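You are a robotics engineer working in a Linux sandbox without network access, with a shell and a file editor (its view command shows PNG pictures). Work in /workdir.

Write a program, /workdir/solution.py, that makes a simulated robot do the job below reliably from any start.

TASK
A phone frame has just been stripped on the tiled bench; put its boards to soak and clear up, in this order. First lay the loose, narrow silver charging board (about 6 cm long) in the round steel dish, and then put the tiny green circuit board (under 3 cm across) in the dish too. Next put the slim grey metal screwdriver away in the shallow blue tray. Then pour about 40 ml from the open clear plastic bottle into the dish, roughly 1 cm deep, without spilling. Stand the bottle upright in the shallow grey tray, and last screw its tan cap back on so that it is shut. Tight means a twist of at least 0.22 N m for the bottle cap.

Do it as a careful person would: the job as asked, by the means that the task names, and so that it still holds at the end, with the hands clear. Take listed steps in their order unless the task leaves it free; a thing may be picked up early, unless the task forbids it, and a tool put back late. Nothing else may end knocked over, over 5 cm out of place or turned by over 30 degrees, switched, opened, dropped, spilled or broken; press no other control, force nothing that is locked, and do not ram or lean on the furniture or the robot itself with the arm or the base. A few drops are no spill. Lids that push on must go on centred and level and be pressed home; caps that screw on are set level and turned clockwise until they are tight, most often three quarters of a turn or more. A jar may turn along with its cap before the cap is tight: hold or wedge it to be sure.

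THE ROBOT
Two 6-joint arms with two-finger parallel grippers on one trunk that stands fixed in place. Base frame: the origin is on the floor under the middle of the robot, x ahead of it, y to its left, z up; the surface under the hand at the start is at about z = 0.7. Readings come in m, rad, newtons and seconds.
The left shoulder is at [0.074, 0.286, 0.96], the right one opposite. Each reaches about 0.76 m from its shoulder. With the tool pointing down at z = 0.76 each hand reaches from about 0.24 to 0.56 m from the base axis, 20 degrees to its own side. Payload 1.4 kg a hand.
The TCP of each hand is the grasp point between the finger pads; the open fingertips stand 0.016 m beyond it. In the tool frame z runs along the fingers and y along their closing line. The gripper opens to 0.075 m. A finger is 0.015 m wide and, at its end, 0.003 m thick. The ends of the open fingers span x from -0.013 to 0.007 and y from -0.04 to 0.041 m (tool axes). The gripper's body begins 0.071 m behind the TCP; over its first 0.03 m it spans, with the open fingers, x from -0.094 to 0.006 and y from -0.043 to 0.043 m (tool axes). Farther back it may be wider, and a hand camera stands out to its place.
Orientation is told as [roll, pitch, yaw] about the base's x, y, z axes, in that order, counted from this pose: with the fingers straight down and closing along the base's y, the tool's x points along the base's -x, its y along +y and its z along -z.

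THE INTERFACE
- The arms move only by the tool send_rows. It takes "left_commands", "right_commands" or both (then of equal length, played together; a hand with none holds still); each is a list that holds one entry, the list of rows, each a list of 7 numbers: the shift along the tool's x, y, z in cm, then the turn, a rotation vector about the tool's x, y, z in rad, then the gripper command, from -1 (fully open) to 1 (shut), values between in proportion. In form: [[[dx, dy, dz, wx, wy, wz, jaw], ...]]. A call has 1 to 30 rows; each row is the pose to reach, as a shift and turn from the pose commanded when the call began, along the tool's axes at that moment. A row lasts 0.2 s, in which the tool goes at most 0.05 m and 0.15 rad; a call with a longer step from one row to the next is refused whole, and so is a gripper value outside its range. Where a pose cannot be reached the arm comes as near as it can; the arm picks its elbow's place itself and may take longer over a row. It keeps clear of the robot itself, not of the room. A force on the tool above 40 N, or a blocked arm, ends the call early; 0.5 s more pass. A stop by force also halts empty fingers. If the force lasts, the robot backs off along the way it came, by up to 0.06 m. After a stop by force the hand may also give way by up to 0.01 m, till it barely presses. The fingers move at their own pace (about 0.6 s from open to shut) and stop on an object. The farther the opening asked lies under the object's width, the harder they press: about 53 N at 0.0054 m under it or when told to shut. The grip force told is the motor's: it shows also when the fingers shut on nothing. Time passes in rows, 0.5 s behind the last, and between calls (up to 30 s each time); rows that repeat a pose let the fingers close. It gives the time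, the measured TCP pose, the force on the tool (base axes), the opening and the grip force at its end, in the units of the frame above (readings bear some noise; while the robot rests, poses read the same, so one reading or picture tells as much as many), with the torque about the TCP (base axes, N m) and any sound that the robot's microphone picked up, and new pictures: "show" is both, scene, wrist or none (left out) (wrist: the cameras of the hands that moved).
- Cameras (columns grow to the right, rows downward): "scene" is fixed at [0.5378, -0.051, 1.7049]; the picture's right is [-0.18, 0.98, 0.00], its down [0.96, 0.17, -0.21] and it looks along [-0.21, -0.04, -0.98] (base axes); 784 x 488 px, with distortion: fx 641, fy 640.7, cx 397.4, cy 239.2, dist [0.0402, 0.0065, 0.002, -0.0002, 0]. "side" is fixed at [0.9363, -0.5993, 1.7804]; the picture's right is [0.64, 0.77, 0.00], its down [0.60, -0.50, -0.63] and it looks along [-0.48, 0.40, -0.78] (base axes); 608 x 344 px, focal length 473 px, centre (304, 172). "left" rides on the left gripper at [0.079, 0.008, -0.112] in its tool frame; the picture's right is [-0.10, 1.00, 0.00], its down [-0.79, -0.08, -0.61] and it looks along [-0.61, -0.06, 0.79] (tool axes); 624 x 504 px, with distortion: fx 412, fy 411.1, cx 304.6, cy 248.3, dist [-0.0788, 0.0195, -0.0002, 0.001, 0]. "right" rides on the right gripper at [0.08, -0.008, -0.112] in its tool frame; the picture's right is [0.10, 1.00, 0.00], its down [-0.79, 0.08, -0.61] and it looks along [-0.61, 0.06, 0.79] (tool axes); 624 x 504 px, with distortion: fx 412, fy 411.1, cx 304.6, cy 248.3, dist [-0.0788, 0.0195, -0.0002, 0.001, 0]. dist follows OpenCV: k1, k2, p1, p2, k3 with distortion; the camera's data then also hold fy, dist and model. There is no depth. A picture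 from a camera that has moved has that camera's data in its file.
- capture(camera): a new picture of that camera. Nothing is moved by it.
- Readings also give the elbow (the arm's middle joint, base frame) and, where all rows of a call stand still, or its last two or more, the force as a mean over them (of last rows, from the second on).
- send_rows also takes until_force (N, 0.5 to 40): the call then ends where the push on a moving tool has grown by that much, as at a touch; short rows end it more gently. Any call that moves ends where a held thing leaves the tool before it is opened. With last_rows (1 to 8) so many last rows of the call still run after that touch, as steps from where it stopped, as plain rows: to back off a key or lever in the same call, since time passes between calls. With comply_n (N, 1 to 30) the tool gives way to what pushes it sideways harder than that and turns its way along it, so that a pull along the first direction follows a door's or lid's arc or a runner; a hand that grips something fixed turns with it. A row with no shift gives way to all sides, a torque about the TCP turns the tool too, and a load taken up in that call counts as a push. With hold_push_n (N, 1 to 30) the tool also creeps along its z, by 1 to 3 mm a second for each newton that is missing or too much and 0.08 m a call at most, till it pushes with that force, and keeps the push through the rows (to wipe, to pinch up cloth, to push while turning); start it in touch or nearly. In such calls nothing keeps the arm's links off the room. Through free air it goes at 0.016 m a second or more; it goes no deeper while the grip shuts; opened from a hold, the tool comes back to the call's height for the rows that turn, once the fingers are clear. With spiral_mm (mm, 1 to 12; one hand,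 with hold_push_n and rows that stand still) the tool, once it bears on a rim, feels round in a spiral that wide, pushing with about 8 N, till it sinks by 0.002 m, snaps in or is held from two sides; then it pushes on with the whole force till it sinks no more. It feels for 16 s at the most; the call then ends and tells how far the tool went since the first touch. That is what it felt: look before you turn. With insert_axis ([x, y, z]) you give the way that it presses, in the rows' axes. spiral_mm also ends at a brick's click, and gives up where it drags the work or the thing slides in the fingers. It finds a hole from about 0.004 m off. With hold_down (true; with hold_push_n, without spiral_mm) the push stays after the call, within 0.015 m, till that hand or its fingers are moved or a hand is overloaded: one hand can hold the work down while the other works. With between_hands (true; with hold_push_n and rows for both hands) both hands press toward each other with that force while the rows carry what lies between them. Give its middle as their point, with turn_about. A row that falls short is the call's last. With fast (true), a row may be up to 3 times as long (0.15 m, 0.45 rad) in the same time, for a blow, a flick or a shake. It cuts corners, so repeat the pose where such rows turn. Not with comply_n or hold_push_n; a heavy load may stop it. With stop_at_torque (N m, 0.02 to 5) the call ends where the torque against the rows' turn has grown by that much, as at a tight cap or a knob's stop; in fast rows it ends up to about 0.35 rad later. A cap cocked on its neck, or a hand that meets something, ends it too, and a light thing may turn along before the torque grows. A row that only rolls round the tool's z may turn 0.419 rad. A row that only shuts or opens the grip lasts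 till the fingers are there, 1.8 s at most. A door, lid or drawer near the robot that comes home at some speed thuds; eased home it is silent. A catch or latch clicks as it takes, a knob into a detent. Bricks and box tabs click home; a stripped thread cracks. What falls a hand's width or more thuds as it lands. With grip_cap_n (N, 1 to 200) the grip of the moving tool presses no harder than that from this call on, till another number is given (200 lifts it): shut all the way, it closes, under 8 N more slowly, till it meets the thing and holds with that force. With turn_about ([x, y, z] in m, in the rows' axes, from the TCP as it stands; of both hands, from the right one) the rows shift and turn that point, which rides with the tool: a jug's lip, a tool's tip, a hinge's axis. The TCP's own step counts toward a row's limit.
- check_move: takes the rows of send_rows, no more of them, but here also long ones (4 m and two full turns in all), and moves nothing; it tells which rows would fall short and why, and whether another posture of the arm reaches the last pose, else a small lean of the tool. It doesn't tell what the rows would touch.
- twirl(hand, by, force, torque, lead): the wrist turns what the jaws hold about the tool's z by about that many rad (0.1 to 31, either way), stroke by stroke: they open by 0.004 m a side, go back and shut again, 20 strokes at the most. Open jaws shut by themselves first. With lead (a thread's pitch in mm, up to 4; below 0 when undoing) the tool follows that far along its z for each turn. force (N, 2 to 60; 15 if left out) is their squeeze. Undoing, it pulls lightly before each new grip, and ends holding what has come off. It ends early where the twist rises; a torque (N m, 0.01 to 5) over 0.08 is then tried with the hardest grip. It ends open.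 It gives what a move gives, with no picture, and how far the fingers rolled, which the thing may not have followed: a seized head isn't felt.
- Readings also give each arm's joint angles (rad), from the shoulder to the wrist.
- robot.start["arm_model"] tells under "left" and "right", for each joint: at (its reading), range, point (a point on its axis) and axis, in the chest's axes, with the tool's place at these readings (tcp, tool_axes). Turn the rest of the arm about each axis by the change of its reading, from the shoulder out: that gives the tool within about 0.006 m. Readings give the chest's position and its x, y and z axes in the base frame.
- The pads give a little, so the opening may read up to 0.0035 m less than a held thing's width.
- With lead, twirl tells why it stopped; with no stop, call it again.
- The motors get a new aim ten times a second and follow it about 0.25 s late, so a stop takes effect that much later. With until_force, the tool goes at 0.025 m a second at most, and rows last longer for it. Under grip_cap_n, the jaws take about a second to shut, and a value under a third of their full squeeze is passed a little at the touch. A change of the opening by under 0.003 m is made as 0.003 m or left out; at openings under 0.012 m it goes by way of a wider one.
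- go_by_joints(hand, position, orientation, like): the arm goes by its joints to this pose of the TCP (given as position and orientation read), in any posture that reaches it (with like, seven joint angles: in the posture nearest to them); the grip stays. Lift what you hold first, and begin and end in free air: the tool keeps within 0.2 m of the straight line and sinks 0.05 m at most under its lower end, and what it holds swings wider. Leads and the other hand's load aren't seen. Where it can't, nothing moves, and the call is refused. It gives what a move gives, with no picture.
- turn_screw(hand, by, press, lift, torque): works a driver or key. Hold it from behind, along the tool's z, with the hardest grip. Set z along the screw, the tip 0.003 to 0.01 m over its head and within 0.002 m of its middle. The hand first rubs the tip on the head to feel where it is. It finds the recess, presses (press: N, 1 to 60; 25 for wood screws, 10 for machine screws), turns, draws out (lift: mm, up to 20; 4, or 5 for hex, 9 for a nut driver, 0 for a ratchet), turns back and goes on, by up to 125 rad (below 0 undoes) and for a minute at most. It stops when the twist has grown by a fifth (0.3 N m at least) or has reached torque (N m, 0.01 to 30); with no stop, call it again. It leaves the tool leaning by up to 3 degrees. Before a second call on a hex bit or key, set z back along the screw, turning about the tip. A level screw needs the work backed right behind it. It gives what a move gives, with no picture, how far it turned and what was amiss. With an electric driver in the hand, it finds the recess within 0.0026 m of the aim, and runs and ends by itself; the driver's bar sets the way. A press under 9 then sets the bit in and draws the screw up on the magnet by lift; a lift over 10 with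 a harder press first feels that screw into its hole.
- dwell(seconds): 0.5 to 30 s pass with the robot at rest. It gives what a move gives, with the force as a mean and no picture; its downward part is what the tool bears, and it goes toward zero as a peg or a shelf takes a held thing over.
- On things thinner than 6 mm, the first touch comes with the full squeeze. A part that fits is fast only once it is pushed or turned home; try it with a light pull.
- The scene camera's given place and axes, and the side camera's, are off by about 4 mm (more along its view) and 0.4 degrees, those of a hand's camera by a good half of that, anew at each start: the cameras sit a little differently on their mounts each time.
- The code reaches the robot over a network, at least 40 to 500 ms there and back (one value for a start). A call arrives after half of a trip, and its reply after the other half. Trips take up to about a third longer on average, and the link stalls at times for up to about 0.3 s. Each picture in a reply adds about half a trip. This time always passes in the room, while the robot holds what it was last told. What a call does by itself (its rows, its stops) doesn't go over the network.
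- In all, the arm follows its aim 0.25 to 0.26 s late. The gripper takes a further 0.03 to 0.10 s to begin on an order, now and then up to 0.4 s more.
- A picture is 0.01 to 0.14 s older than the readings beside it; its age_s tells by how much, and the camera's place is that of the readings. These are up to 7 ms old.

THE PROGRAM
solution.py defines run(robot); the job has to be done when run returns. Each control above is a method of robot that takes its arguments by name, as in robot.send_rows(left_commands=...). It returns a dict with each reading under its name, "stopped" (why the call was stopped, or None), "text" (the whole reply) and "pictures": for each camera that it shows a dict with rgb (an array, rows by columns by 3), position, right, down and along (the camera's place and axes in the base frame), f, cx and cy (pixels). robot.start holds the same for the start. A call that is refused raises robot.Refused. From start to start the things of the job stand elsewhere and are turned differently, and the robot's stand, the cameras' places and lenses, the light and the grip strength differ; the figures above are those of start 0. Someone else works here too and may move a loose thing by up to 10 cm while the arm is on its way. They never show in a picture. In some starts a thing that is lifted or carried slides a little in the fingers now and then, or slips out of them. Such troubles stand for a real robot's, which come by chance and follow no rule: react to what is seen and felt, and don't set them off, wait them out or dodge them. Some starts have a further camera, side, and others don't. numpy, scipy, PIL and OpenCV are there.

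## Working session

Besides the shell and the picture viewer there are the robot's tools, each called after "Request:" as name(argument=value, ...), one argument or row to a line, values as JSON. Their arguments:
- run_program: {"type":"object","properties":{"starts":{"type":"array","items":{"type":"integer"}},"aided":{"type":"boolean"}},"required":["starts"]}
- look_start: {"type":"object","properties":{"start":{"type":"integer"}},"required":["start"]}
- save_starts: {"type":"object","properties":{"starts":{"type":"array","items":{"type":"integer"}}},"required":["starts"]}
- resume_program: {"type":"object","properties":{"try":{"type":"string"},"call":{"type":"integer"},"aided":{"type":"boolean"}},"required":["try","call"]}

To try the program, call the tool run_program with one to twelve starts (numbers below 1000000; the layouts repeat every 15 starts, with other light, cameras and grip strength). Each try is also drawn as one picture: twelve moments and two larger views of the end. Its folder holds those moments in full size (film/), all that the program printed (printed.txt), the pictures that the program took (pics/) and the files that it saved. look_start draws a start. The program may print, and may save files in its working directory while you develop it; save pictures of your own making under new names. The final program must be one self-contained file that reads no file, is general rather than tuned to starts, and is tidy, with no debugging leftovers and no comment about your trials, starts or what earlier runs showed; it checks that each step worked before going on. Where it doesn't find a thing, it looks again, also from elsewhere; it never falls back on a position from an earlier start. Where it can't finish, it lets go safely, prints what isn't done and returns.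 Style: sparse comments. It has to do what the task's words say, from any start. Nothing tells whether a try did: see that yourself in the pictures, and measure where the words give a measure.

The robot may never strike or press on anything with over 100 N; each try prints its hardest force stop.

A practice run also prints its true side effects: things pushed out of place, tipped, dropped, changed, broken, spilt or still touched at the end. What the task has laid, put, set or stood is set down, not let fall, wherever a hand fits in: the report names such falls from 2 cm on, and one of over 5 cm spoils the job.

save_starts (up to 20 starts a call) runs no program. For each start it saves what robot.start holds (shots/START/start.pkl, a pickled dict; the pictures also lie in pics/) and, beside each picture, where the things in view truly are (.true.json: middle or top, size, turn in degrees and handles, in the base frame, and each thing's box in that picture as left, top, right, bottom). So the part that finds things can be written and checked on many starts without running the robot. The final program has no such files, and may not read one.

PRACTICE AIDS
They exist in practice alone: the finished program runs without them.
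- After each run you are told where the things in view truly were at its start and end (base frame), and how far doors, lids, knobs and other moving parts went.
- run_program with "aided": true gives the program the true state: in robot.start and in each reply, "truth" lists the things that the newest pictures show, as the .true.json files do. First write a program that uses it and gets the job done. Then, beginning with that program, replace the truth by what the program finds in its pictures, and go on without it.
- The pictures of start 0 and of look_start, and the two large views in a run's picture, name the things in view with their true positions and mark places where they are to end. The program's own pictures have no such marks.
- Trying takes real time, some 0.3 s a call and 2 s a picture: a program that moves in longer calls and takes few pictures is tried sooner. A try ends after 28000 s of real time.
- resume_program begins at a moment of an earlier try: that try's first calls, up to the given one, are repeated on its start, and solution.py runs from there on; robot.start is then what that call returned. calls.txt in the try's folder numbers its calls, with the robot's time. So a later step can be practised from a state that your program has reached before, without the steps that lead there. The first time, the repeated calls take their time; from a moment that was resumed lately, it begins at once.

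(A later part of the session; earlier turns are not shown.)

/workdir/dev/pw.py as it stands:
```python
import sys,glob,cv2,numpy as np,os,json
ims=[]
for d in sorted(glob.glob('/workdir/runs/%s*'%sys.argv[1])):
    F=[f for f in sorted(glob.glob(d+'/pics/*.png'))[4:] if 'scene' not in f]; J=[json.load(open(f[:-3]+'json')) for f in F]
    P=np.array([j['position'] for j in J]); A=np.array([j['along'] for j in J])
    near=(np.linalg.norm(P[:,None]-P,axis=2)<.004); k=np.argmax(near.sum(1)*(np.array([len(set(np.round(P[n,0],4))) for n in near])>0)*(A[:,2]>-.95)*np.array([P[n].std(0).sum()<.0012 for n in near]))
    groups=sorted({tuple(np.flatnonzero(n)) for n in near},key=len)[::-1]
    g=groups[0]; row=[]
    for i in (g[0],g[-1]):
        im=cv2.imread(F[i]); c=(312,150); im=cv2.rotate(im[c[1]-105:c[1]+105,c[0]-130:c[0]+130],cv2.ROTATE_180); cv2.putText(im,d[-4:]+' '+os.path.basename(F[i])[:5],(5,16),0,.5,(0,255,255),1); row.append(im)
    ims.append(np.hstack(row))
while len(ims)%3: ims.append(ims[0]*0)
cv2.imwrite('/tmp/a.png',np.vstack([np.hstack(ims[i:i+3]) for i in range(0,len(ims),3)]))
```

View /workdir/runs/074_start1056/film.png

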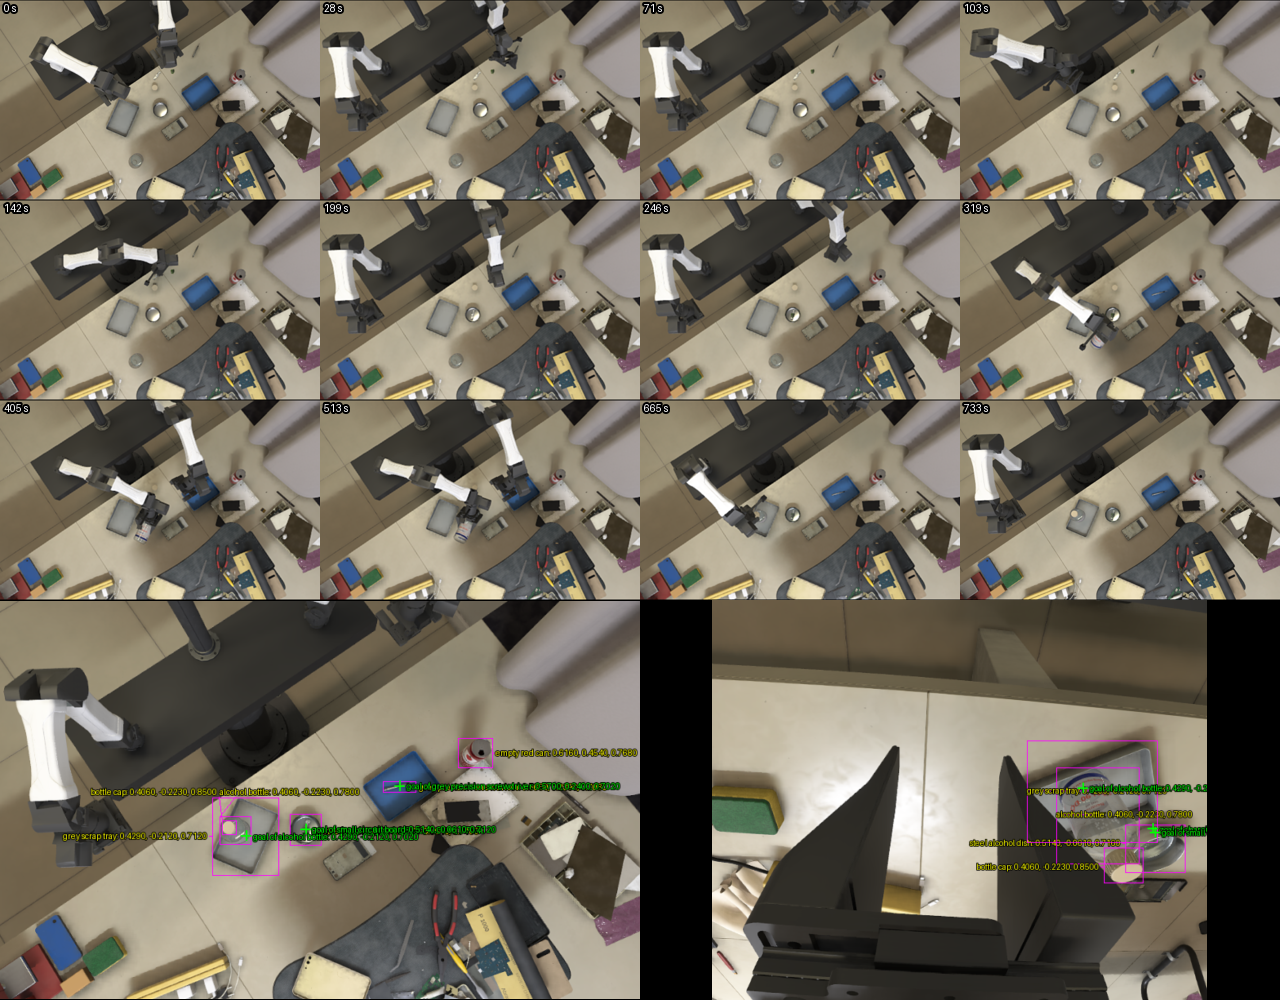

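View /tmp/a.png

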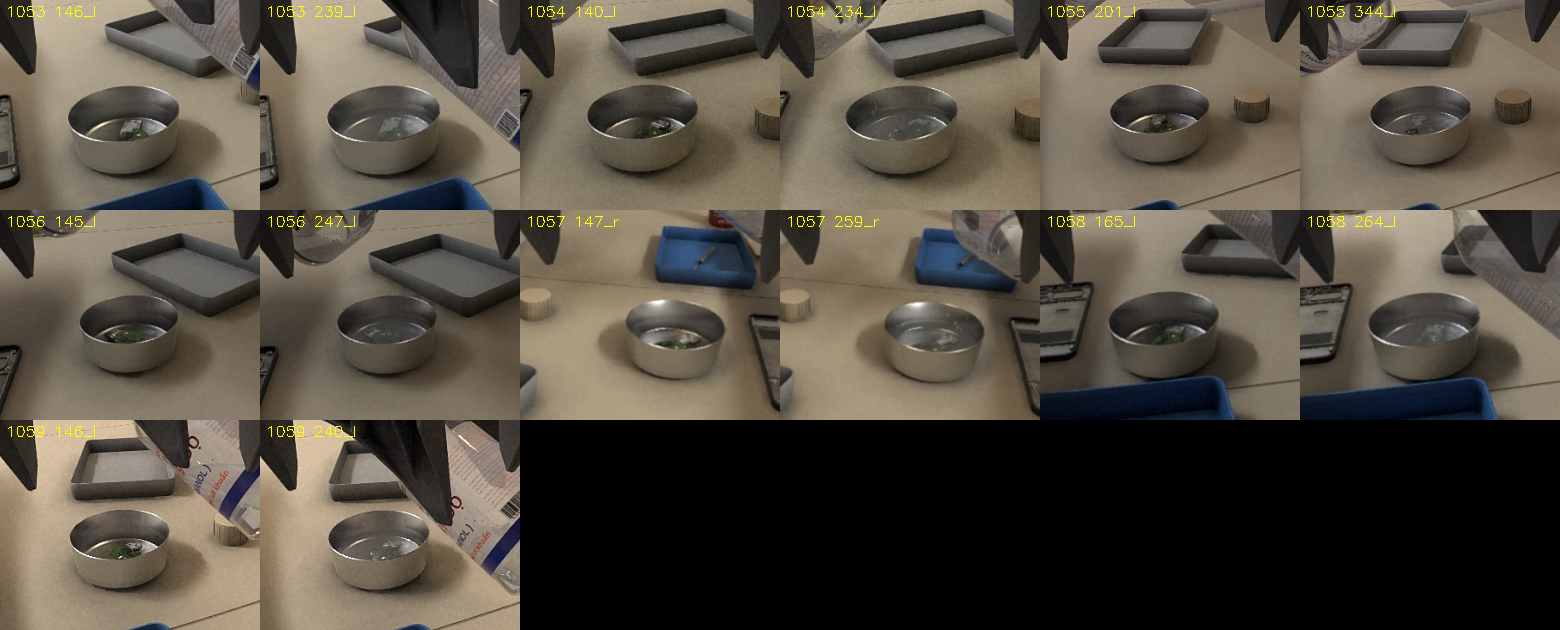

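Request:
run_program(
  starts=[1060,1061,1062,1063,1064,1065,1066,1067],
)

```text
start 1060: the program ran to its end; ended at 836 s after 311 calls; force stops 0; side effects: none; picture: runs/075_start1060/film.png
truly, at the start (base frame, m): charging board middle [0.264, 0.091, 0.702], turned 109.0 degrees; dish top [0.487, 0.097, 0.704], turned 70.0 degrees; small circuit board middle [0.296, 0.279, 0.701], turned 133.0 degrees; steel alcohol dish middle [0.487, 0.097, 0.716], turned 70.0 degrees; grey precision screwdriver middle [0.402, 0.366, 0.704], turned -115.0 degrees; board tray top [0.52, 0.29, 0.702], turned -90.0 degrees; alcohol bottle middle [0.66, -0.189, 0.778], turned 103.0 degrees; scrap tray top [0.382, -0.047, 0.702], turned -176.0 degrees; grey scrap tray middle [0.382, -0.047, 0.712], turned -176.0 degrees; bottle cap middle [0.34, 0.09, 0.711], turned -90.0 degrees; blue board tray middle [0.52, 0.29, 0.712], turned -90.0 degrees; foil tape strip middle [0.584, 0.088, 0.702], turned -90.0 degrees
truly, at the end (base frame, m): charging board middle [0.486, 0.096, 0.706], turned 150.0 degrees; dish top [0.488, 0.097, 0.704], turned 71.0 degrees; small circuit board middle [0.486, 0.102, 0.708], turned 77.0 degrees; steel alcohol dish middle [0.488, 0.097, 0.716], turned 71.0 degrees; grey precision screwdriver middle [0.518, 0.288, 0.706], turned -110.0 degrees; board tray top [0.523, 0.289, 0.702], turned -90.0 degrees; alcohol bottle middle [0.372, -0.055, 0.78], turned 164.0 degrees; scrap tray top [0.382, -0.047, 0.702], turned -176.0 degrees; sponge middle [0.43, -0.658, 0.716]; empty red can middle [0.566, 0.504, 0.768], turned -132.0 degrees; bottle cap middle [0.372, -0.055, 0.85], turned -14.0 degrees; blue board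 tray middle [0.523, 0.289, 0.712], turned -90.0 degrees; blue phone cover middle [0.325, -0.745, 0.711], turned 0.0 degrees; blue donor phone middle [0.325, -0.745, 0.706], turned 0.0 degrees; donor phone screen middle [0.325, -0.745, 0.701], slid to 0.0001 (shut 0.0, open 0.001)
truly, parts that move: foil tape tail turns from 0 (shut) to 100 (open) degrees: -0.2 at the start, -0.2 to -0.2 on the way, -0.2 at the end; foil tape tail turns from 0 (shut) to 100 (open) degrees: 0.2 at the start, 0.2 to 0.2 on the way, 0.2 at the end; near board catch slides from 0 (shut) to 1 (open) mm: -0 at the start, -0 to -0 on the way, -0 at the end; far board catch slides from 0 (shut) to 1 (open) mm: -0 at the start, -0 to -0 on the way, -0 at the end; foil tape tail turns from 0 (shut) to 100 (open) degrees: -0.2 at the start, -0.2 to -0.2 on the way, -0.2 at the end; donor phone screen slides from 0 (shut) to 1 (open) mm: 0.1 at the start, 0.1 to 0.1 on the way, 0.1 at the end
Trying again: the left arm was stopped: stopped in row 3 (left hand): the held thing left the tool; the commanded pose is now the measured one.
Poured about 39 ml.

start 1061: the program ran to its end; ended at 779 s after 318 calls; force stops 0; side effects: none; picture: runs/075_start1061/film.png
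truly, at the start (base frame, m): charging board middle [0.376, -0.003, 0.702], turned 118.0 degrees; dish top [0.529, -0.006, 0.704], turned -31.0 degrees; small circuit board middle [0.529, 0.183, 0.701], turned -92.0 degrees; steel alcohol dish middle [0.529, -0.006, 0.716], turned -31.0 degrees; grey precision screwdriver middle [0.497, 0.293, 0.704], turned 108.0 degrees; board tray top [0.62, 0.19, 0.702], turned -90.0 degrees; alcohol bottle middle [0.641, -0.271, 0.778], turned 92.0 degrees; scrap tray top [0.444, -0.303, 0.702], turned -81.0 degrees; bottle cap middle [0.44, -0.01, 0.711], turned -90.0 degrees; grey scrap tray middle [0.444, -0.303, 0.712], turned -81.0 degrees; blue board tray middle [0.62, 0.19, 0.712], turned -90.0 degrees
truly, at the end (base frame, m): charging board middle [0.463, 0.063, 0.706], turned 125.0 degrees; dish top [0.46, 0.066, 0.704], turned -38.0 degrees; small circuit board middle [0.457, 0.067, 0.707], turned -99.0 degrees; steel alcohol dish middle [0.46, 0.066, 0.716], turned -38.0 degrees; grey precision screwdriver middle [0.59, 0.188, 0.706], turned -90.0 degrees; board tray top [0.62, 0.19, 0.702], turned -90.0 degrees; alcohol bottle middle [0.437, -0.305, 0.78], turned 75.0 degrees; scrap tray top [0.444, -0.303, 0.702], turned -81.0 degrees; bottle cap middle [0.437, -0.305, 0.85], turned 23.0 degrees; grey scrap tray middle [0.444, -0.303, 0.712], turned -81.0 degrees
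truly, parts that move: foil tape tail turns from 0 (shut) to 100 (open) degrees: -0.2 at the start, -0.2 to -0.2 on the way, -0.2 at the end; foil tape tail turns from 0 (shut) to 100 (open) degrees: 0.2 at the start, 0.2 to 0.2 on the way, 0.2 at the end; far board catch slides from 0 (shut) to 1 (open) mm: -0 at the start, -0 to -0 on the way, -0 at the end; foil tape tail turns from 0 (shut) to 100 (open) degrees: -0.2 at the start, -0.2 to -0.2 on the way, -0.2 at the end; near board catch slides from 0 (shut) to 1 (open) mm: -0 at the start, -0 to -0 on the way, -0 at the end
Trying again: the chip is not between the fingers.
Trying again: the hands are too close together at the dish.
Poured about 39 ml.

start 1062: the program ran to its end; ended at 818 s after 309 calls; force stops 0; side effects: none; picture: runs/075_start1062/film.png
truly, at the start (base frame, m): charging board middle [0.257, 0.194, 0.702], turned -132.0 degrees; dish top [0.395, 0.003, 0.704], turned 136.0 degrees; small circuit board middle [0.213, 0.139, 0.701], turned -82.0 degrees; steel alcohol dish middle [0.395, 0.003, 0.716], turned 136.0 degrees; grey precision screwdriver middle [0.339, 0.331, 0.704], turned -127.0 degrees; board tray top [0.47, 0.19, 0.702], turned -90.0 degrees; alcohol bottle middle [0.495, -0.281, 0.778], turned -156.0 degrees; scrap tray top [0.305, -0.16, 0.702], turned -10.0 degrees; grey scrap tray middle [0.305, -0.16, 0.712], turned -10.0 degrees; bottle cap middle [0.29, -0.01, 0.711], turned -90.0 degrees; blue board tray middle [0.47, 0.19, 0.712], turned -90.0 degrees; foil tape strip middle [0.534, -0.012, 0.702], turned -90.0 degrees; stripped phone frame middle [0.55, -0.05, 0.703], turned -90.0 degrees; foil tape tail middle [0.554,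 -0.012, 0.702], turned to -0.2 degrees (shut 0.0, open 100.0); foil tape tail middle [0.57, -0.012, 0.702], turned to 0.2 degrees (shut 0.0, open 100.0); empty red can middle [0.516, 0.404, 0.768], turned -132.0 degrees
truly, at the end (base frame, m): charging board middle [0.392, -0.001, 0.706], turned -163.0 degrees; dish top [0.399, 0.003, 0.704], turned 137.0 degrees; small circuit board middle [0.393, -0.009, 0.708], turned -102.0 degrees; steel alcohol dish middle [0.399, 0.003, 0.716], turned 137.0 degrees; grey precision screwdriver middle [0.466, 0.189, 0.706], turned -120.0 degrees; board tray top [0.47, 0.19, 0.702], turned -90.0 degrees; alcohol bottle middle [0.29, -0.166, 0.78], turned -89.0 degrees; scrap tray top [0.305, -0.16, 0.702], turned -10.0 degrees; bottle cap middle [0.29, -0.166, 0.85], turned 6.0 degrees; empty red can middle [0.516, 0.404, 0.768], turned -132.0 degrees; grey scrap tray middle [0.305, -0.16, 0.712], turned -10.0 degrees; narrow charger lead tip middle [0.543, -0.493, 0.703], turned 179.0 degrees; blue board tray middle [0.47, 0.19, 0.712], turned -90.0 degrees; sponge middle [0.38, -0.758, 0.716]
truly, parts that move: foil tape tail turns from 0 (shut) to 100 (open) degrees: -0.2 at the start, -0.2 to -0.2 on the way, -0.2 at the end; foil tape tail turns from 0 (shut) to 100 (open) degrees: 0.2 at the start, 0.2 to 0.2 on the way, 0.2 at the end; far board catch slides from 0 (shut) to 1 (open) mm: -0 at the start, -0 to -0 on the way, -0 at the end; near board catch slides from 0 (shut) to 1 (open) mm: -0 at the start, -0 to -0 on the way, -0 at the end; foil tape tail turns from 0 (shut) to 100 (open) degrees: -0.2 at the start, -0.2 to -0.2 on the way, -0.2 at the end
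Poured about 39 ml.

start 1063: the program ran to its end; ended at 698 s after 298 calls; force stops 0; side effects: none; picture: runs/075_start1063/film.png
truly, at the start (base frame, m): charging board middle [0.422, 0.05, 0.702], turned -97.0 degrees; dish top [0.504, -0.06, 0.704], turned -126.0 degrees; small circuit board middle [0.346, 0.096, 0.701], turned -121.0 degrees; steel alcohol dish middle [0.504, -0.06, 0.716], turned -126.0 degrees; grey precision screwdriver middle [0.403, 0.3, 0.704], turned -116.0 degrees; board tray top [0.57, 0.14, 0.702], turned -90.0 degrees; alcohol bottle middle [0.633, -0.307, 0.778], turned 133.0 degrees; scrap tray top [0.432, -0.292, 0.702], turned 148.0 degrees; bottle cap middle [0.39, -0.06, 0.711], turned -90.0 degrees; grey scrap tray middle [0.432, -0.292, 0.712], turned 148.0 degrees; blue board tray middle [0.57, 0.14, 0.712], turned -90.0 degrees; foil tape strip middle [0.634, -0.062, 0.702], turned -90.0 degrees; stripped phone frame middle [0.65, -0.1, 0.703], turned -90.0 degrees; foil tape tail middle [0.654, -0.062, 0.702], turned to -0.2 degrees (shut 0.0, open 100.0); empty red can middle [0.616, 0.354, 0.768], turned -132.0 degrees; foil tape tail middle [0.67, -0.062, 0.702], turned to 0.2 degrees (shut 0.0, open 100.0)
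truly, at the end (base frame, m): charging board middle [0.502, -0.061, 0.706], turned -130.0 degrees; dish top [0.502, -0.063, 0.704], turned -126.0 degrees; small circuit board middle [0.503, -0.065, 0.708], turned 130.0 degrees; steel alcohol dish middle [0.502, -0.063, 0.716], turned -126.0 degrees; grey precision screwdriver middle [0.567, 0.139, 0.706], turned -89.0 degrees; board tray top [0.57, 0.14, 0.702], turned -90.0 degrees; alcohol bottle middle [0.418, -0.298, 0.78], turned -174.0 degrees; scrap tray top [0.432, -0.292, 0.702], turned 148.0 degrees; bottle cap middle [0.418, -0.298, 0.85], turned 27.0 degrees; grey scrap tray middle [0.432, -0.292, 0.712], turned 148.0 degrees; empty red can middle [0.616, 0.354, 0.768], turned -132.0 degrees
truly, parts that move: foil tape tail turns from 0 (shut) to 100 (open) degrees: -0.2 at the start, -0.2 to -0.2 on the way, -0.2 at the end; foil tape tail turns from 0 (shut) to 100 (open) degrees: 0.2 at the start, 0.2 to 0.2 on the way, 0.2 at the end; foil tape tail turns from 0 (shut) to 100 (open) degrees: -0.2 at the start, -0.2 to -0.2 on the way, -0.2 at the end; near board catch slides from 0 (shut) to 1 (open) mm: -0 at the start, -0 to -0 on the way, -0 at the end; far board catch slides from 0 (shut) to 1 (open) mm: -0 at the start, -0 to -0 on the way, -0 at the end
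Poured about 39 ml.

start 1064: the program ran to its end; ended at 941 s after 326 calls; force stops 0; side effects: none; picture: runs/075_start1064/film.png
truly, at the start (base frame, m): charging board middle [0.371, 0.168, 0.702], turned -150.0 degrees; dish top [0.475, 0.025, 0.704], turned 95.0 degrees; small circuit board middle [0.458, 0.103, 0.701], turned 138.0 degrees; steel alcohol dish middle [0.475, 0.025, 0.716], turned 95.0 degrees; grey precision screwdriver middle [0.296, 0.19, 0.704], turned 115.0 degrees; board tray top [0.52, 0.24, 0.702], turned -90.0 degrees; alcohol bottle middle [0.69, -0.175, 0.778], turned 75.0 degrees; scrap tray top [0.329, -0.25, 0.702], turned 92.0 degrees; bottle cap middle [0.34, 0.04, 0.711], turned -90.0 degrees; grey scrap tray middle [0.329, -0.25, 0.712], turned 92.0 degrees; blue board tray middle [0.52, 0.24, 0.712], turned -90.0 degrees; foil tape strip middle [0.584, 0.038, 0.702], turned -90.0 degrees
truly, at the end (base frame, m): charging board middle [0.473, 0.027, 0.706], turned 150.0 degrees; dish top [0.477, 0.024, 0.704], turned 95.0 degrees; small circuit board middle [0.476, 0.026, 0.708], turned 69.0 degrees; steel alcohol dish middle [0.477, 0.024, 0.716], turned 95.0 degrees; grey precision screwdriver middle [0.519, 0.243, 0.706], turned 110.0 degrees; board tray top [0.523, 0.241, 0.702], turned -90.0 degrees; alcohol bottle middle [0.309, -0.246, 0.78], turned 123.0 degrees; scrap tray top [0.329, -0.25, 0.702], turned 92.0 degrees; bottle cap middle [0.309, -0.246, 0.85], turned 5.0 degrees; grey scrap tray middle [0.329, -0.25, 0.712], turned 92.0 degrees; empty red can middle [0.566, 0.454, 0.768], turned -132.0 degrees; sponge middle [0.43, -0.708, 0.716]; blue board tray middle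 [0.523, 0.241, 0.712], turned -90.0 degrees
truly, parts that move: foil tape tail turns from 0 (shut) to 100 (open) degrees: -0.2 at the start, -0.2 to -0.2 on the way, -0.2 at the end; foil tape tail turns from 0 (shut) to 100 (open) degrees: 0.2 at the start, 0.2 to 0.2 on the way, 0.2 at the end; far board catch slides from 0 (shut) to 1 (open) mm: -0 at the start, -0 to -0 on the way, -0 at the end; near board catch slides from 0 (shut) to 1 (open) mm: -0 at the start, -0 to -0 on the way, -0 at the end; foil tape tail turns from 0 (shut) to 100 (open) degrees: -0.2 at the start, -0.2 to -0.2 on the way, -0.2 at the end; curved tweezers arm turns from 0 (shut) to 4 (open) degrees: -0 at the start, -0 to -0 on the way, -0 at the end; straight tweezers arm turns from 0 (shut) to 4 (open) degrees: -0 at the start, -0 to -0 on the way, -0 at the end
Trying again: the chip is not between the fingers.
Poured about 39 ml.

start 1065: the program ran to its end; ended at 1150 s after 464 calls; force stops 0; side effects: none; picture: runs/075_start1065/film.png
truly, at the start (base frame, m): charging board middle [0.334, 0.073, 0.702], turned 14.0 degrees; dish top [0.529, -0.134, 0.704], turned 172.0 degrees; small circuit board middle [0.327, 0.174, 0.701], turned -60.0 degrees; steel alcohol dish middle [0.529, -0.134, 0.716], turned 172.0 degrees; grey precision screwdriver middle [0.443, 0.214, 0.704], turned 33.0 degrees; board tray top [0.505, 0.061, 0.702], turned 6.0 degrees; alcohol bottle middle [0.611, -0.286, 0.778], turned 104.0 degrees; scrap tray top [0.363, -0.298, 0.702], turned -175.0 degrees; grey scrap tray middle [0.363, -0.298, 0.712], turned -175.0 degrees; bottle cap middle [0.39, -0.06, 0.711], turned -90.0 degrees; blue board tray middle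 [0.505, 0.061, 0.712], turned 6.0 degrees; stripped phone frame middle [0.65, -0.1, 0.703], turned -90.0 degrees; foil tape strip middle [0.634, -0.062, 0.702], turned -90.0 degrees; foil tape tail middle [0.654, -0.062, 0.702], turned to -0.2 degrees (shut 0.0, open 100.0)
truly, at the end (base frame, m): charging board middle [0.529, -0.14, 0.706], turned 20.0 degrees; dish top [0.532, -0.135, 0.704], turned 171.0 degrees; small circuit board middle [0.532, -0.134, 0.707], turned 119.0 degrees; steel alcohol dish middle [0.532, -0.135, 0.716], turned 171.0 degrees; grey precision screwdriver middle [0.5, 0.06, 0.706], turned 30.0 degrees; board tray top [0.504, 0.063, 0.702], turned 6.0 degrees; alcohol bottle middle [0.343, -0.301, 0.78], turned 30.0 degrees; scrap tray top [0.363, -0.298, 0.702], turned -175.0 degrees; bottle cap middle [0.343, -0.301, 0.85], turned 46.0 degrees; grey scrap tray middle [0.363, -0.298, 0.712], turned -175.0 degrees
truly, parts that move: foil tape tail turns from 0 (shut) to 100 (open) degrees: -0.2 at the start, -0.2 to -0.2 on the way, -0.2 at the end; foil tape tail turns from 0 (shut) to 100 (open) degrees: -0.2 at the start, -0.2 to -0.2 on the way, -0.2 at the end; foil tape tail turns from 0 (shut) to 100 (open) degrees: 0.2 at the start, 0.2 to 0.2 on the way, 0.2 at the end; near board catch slides from 0 (shut) to 1 (open) mm: -0 at the start, -0 to -0 on the way, -0 at the end; far board catch slides from 0 (shut) to 1 (open) mm: -0 at the start, -0 to -0 on the way, -0 at the end
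Trying again: the right arm was stopped: stopped in row 8 (right hand): the held thing left the tool; the commanded pose is now the measured one.
Poured about 37 ml.

start 1066: the program ran to its end; ended at 702 s after 298 calls; force stops 0; side effects: none; picture: runs/075_start1066/film.png
truly, at the start (base frame, m): charging board middle [0.343, 0.184, 0.702], turned 65.0 degrees; dish top [0.42, 0.032, 0.704], turned -11.0 degrees; small circuit board middle [0.289, 0.127, 0.701], turned 68.0 degrees; steel alcohol dish middle [0.42, 0.032, 0.716], turned -11.0 degrees; grey precision screwdriver middle [0.245, 0.183, 0.704], turned -8.0 degrees; board tray top [0.47, 0.19, 0.702], turned -90.0 degrees; alcohol bottle middle [0.565, -0.203, 0.778], turned 98.0 degrees; scrap tray top [0.374, -0.211, 0.702], turned 143.0 degrees; grey scrap tray middle [0.374, -0.211, 0.712], turned 143.0 degrees; bottle cap middle [0.29, -0.01, 0.711], turned -90.0 degrees; blue board tray middle [0.47, 0.19, 0.712], turned -90.0 degrees; stripped phone frame middle [0.55, -0.05, 0.703], turned -90.0 degrees; foil tape strip middle [0.534, -0.012, 0.702], turned -90.0 degrees; foil tape tail middle [0.554, -0.012, 0.702], turned to -0.2 degrees (shut 0.0, open 100.0); foil tape tail middle [0.57, -0.012, 0.702], turned to 0.2 degrees (shut 0.0, open 100.0); empty red can middle [0.516, 0.404, 0.768], turned -132.0 degrees
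truly, at the end (base frame, m): charging board middle [0.42, 0.032, 0.706], turned 40.0 degrees; dish top [0.419, 0.031, 0.704], turned -10.0 degrees; small circuit board middle [0.419, 0.031, 0.708], turned 69.0 degrees; steel alcohol dish middle [0.419, 0.031, 0.716], turned -10.0 degrees; grey precision screwdriver middle [0.469, 0.188, 0.706], turned 70.0 degrees; board tray top [0.468, 0.19, 0.702], turned -90.0 degrees; alcohol bottle middle [0.36, -0.213, 0.78], turned 158.0 degrees; scrap tray top [0.374, -0.211, 0.702], turned 143.0 degrees; bottle cap middle [0.36, -0.213, 0.85], turned 37.0 degrees; empty red can middle [0.516, 0.404, 0.768], turned -132.0 degrees; grey scrap tray middle [0.374, -0.211, 0.712], turned 143.0 degrees; narrow charger lead tip middle [0.543, -0.493, 0.703], turned 179.0 degrees; blue board tray middle [0.468, 0.19, 0.712], turned -90.0 degrees; sponge middle [0.38, -0.758, 0.716]
truly, parts that move: foil tape tail turns from 0 (shut) to 100 (open) degrees: -0.2 at the start, -0.2 to -0.2 on the way, -0.2 at the end; foil tape tail turns from 0 (shut) to 100 (open) degrees: 0.2 at the start, 0.2 to 0.2 on the way, 0.2 at the end; near board catch slides from 0 (shut) to 1 (open) mm: -0 at the start, -0 to -0 on the way, -0 at the end; far board catch slides from 0 (shut) to 1 (open) mm: -0 at the start, -0 to -0 on the way, -0 at the end; foil tape tail turns from 0 (shut) to 100 (open) degrees: -0.2 at the start, -0.2 to -0.2 on the way, -0.2 at the end
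Poured about 39 ml.

start 1067: the program ran to its end; ended at 752 s after 307 calls; force stops 0; side effects: none; picture: runs/075_start1067/film.png
truly, at the start (base frame, m): charging board middle [0.277, 0.058, 0.702], turned -78.0 degrees; dish top [0.441, -0.006, 0.704], turned 129.0 degrees; small circuit board middle [0.31, 0.193, 0.701], turned 140.0 degrees; steel alcohol dish middle [0.441, -0.006, 0.716], turned 129.0 degrees; grey precision screwdriver middle [0.35, 0.237, 0.704], turned -20.0 degrees; board tray top [0.52, 0.19, 0.702], turned -90.0 degrees; alcohol bottle middle [0.586, -0.181, 0.778], turned 163.0 degrees; scrap tray top [0.407, -0.229, 0.702], turned -73.0 degrees; bottle cap middle [0.34, -0.01, 0.711], turned -90.0 degrees; grey scrap tray middle [0.407, -0.229, 0.712], turned -73.0 degrees; blue board tray middle [0.52, 0.19, 0.712], turned -90.0 degrees; foil tape strip middle [0.584, -0.012, 0.702], turned -90.0 degrees; foil tape tail middle [0.604, -0.012, 0.702], turned to -0.2 degrees (shut 0.0, open 100.0); stripped phone frame middle [0.6, -0.05, 0.703], turned -90.0 degrees; foil tape tail middle [0.62, -0.012, 0.702], turned to 0.2 degrees (shut 0.0, open 100.0); empty red can middle [0.566, 0.404, 0.768], turned -132.0 degrees
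truly, at the end (base frame, m): charging board middle [0.445, -0.005, 0.706], turned -138.0 degrees; dish top [0.443, -0.006, 0.704], turned 131.0 degrees; small circuit board middle [0.444, 0.004, 0.708], turned 77.0 degrees; steel alcohol dish middle [0.443, -0.006, 0.716], turned 131.0 degrees; grey precision screwdriver middle [0.522, 0.188, 0.706], turned -70.0 degrees; board tray top [0.52, 0.19, 0.702], turned -90.0 degrees; alcohol bottle middle [0.397, -0.223, 0.78], turned 126.0 degrees; scrap tray top [0.407, -0.229, 0.702], turned -73.0 degrees; bottle cap middle [0.397, -0.223, 0.85], turned -5.0 degrees; grey scrap tray middle [0.407, -0.229, 0.712], turned -73.0 degrees; empty red can middle [0.566, 0.404, 0.768], turned -132.0 degrees
truly, parts that move: foil tape tail turns from 0 (shut) to 100 (open) degrees: -0.2 at the start, -0.2 to -0.2 on the way, -0.2 at the end; foil tape tail turns from 0 (shut) to 100 (open) degrees: 0.2 at the start, 0.2 to 0.2 on the way, 0.2 at the end; far board catch slides from 0 (shut) to 1 (open) mm: -0 at the start, -0 to -0 on the way, -0 at the end; curved tweezers arm turns from 0 (shut) to 4 (open) degrees: -0 at the start, -0 to -0 on the way, -0 at the end; near board catch slides from 0 (shut) to 1 (open) mm: -0 at the start, -0 to -0 on the way, -0 at the end; foil tape tail turns from 0 (shut) to 100 (open) degrees: -0.2 at the start, -0.2 to -0.2 on the way, -0.2 at the end
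Poured about 39 ml.
```

```bash
cd /workdir/dev; python pw.py 075; cp /tmp/a.png /tmp/b.png; ls ../runs/075_start1061/pics/*scene.png | xargs -n1 basename | tr '\n' ' '; echo; ls ../runs/075_start1065/pics/*.png | xargs -n1 basename | sed 's/.png//' | tr '\n' ' '
```

```text
000_scene.png 004_scene.png 055_scene.png 079_scene.png 080_scene.png 095_scene.png 110_scene.png 130_scene.png 131_scene.png 151_scene.png 152_scene.png 279_scene.png 291_scene.png 
000_left 000_right 000_scene 000_side 004_scene 007_left 010_left 014_left 018_left 020_left 023_left 025_left 028_left 032_right 035_right 037_right 040_right 044_right 046_right 049_right 051_right 054_scene 057_right 068_scene 071_right 080_right 090_scene 091_scene 094_left 109_scene 111_right 122_right 130_scene 131_scene 133_left 141_left 150_scene 151_scene 154_right 157_right 168_right 171_right 174_left 177_left 178_right 184_left 185_right 191_left 192_right 198_left 199_right 205_left 206_right 211_left 212_right 218_left 219_right 225_left 226_right 231_left 232_right 238_left 239_right 244_left 246_left 247_right 253_left 255_left 256_right 261_left 264_left 265_right 271_left 273_left 274_right 281_left 283_left 284_right 289_left 291_left 292_right 298_left 300_left 301_right 306_left 308_left 309_right 315_left 317_left 318_right 323_left 325_left 326_right 332_left 334_left 335_right 340_left 342_left 343_right 350_left 352_left 353_right 358_left 360_left 361_right 367_left 369_left 370_right 375_left 377_left 378_right 383_left 385_left 386_right 392_left 394_left 395_right 400_left 402_left 403_right 409_left 411_left 412_right 418_left 420_left 425_scene 427_scene 429_scene 431_scene 433_right 442_right 444_scene 446_right 455_right 457_right 459_right 475_right 485_left 488_left 508_right 
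```

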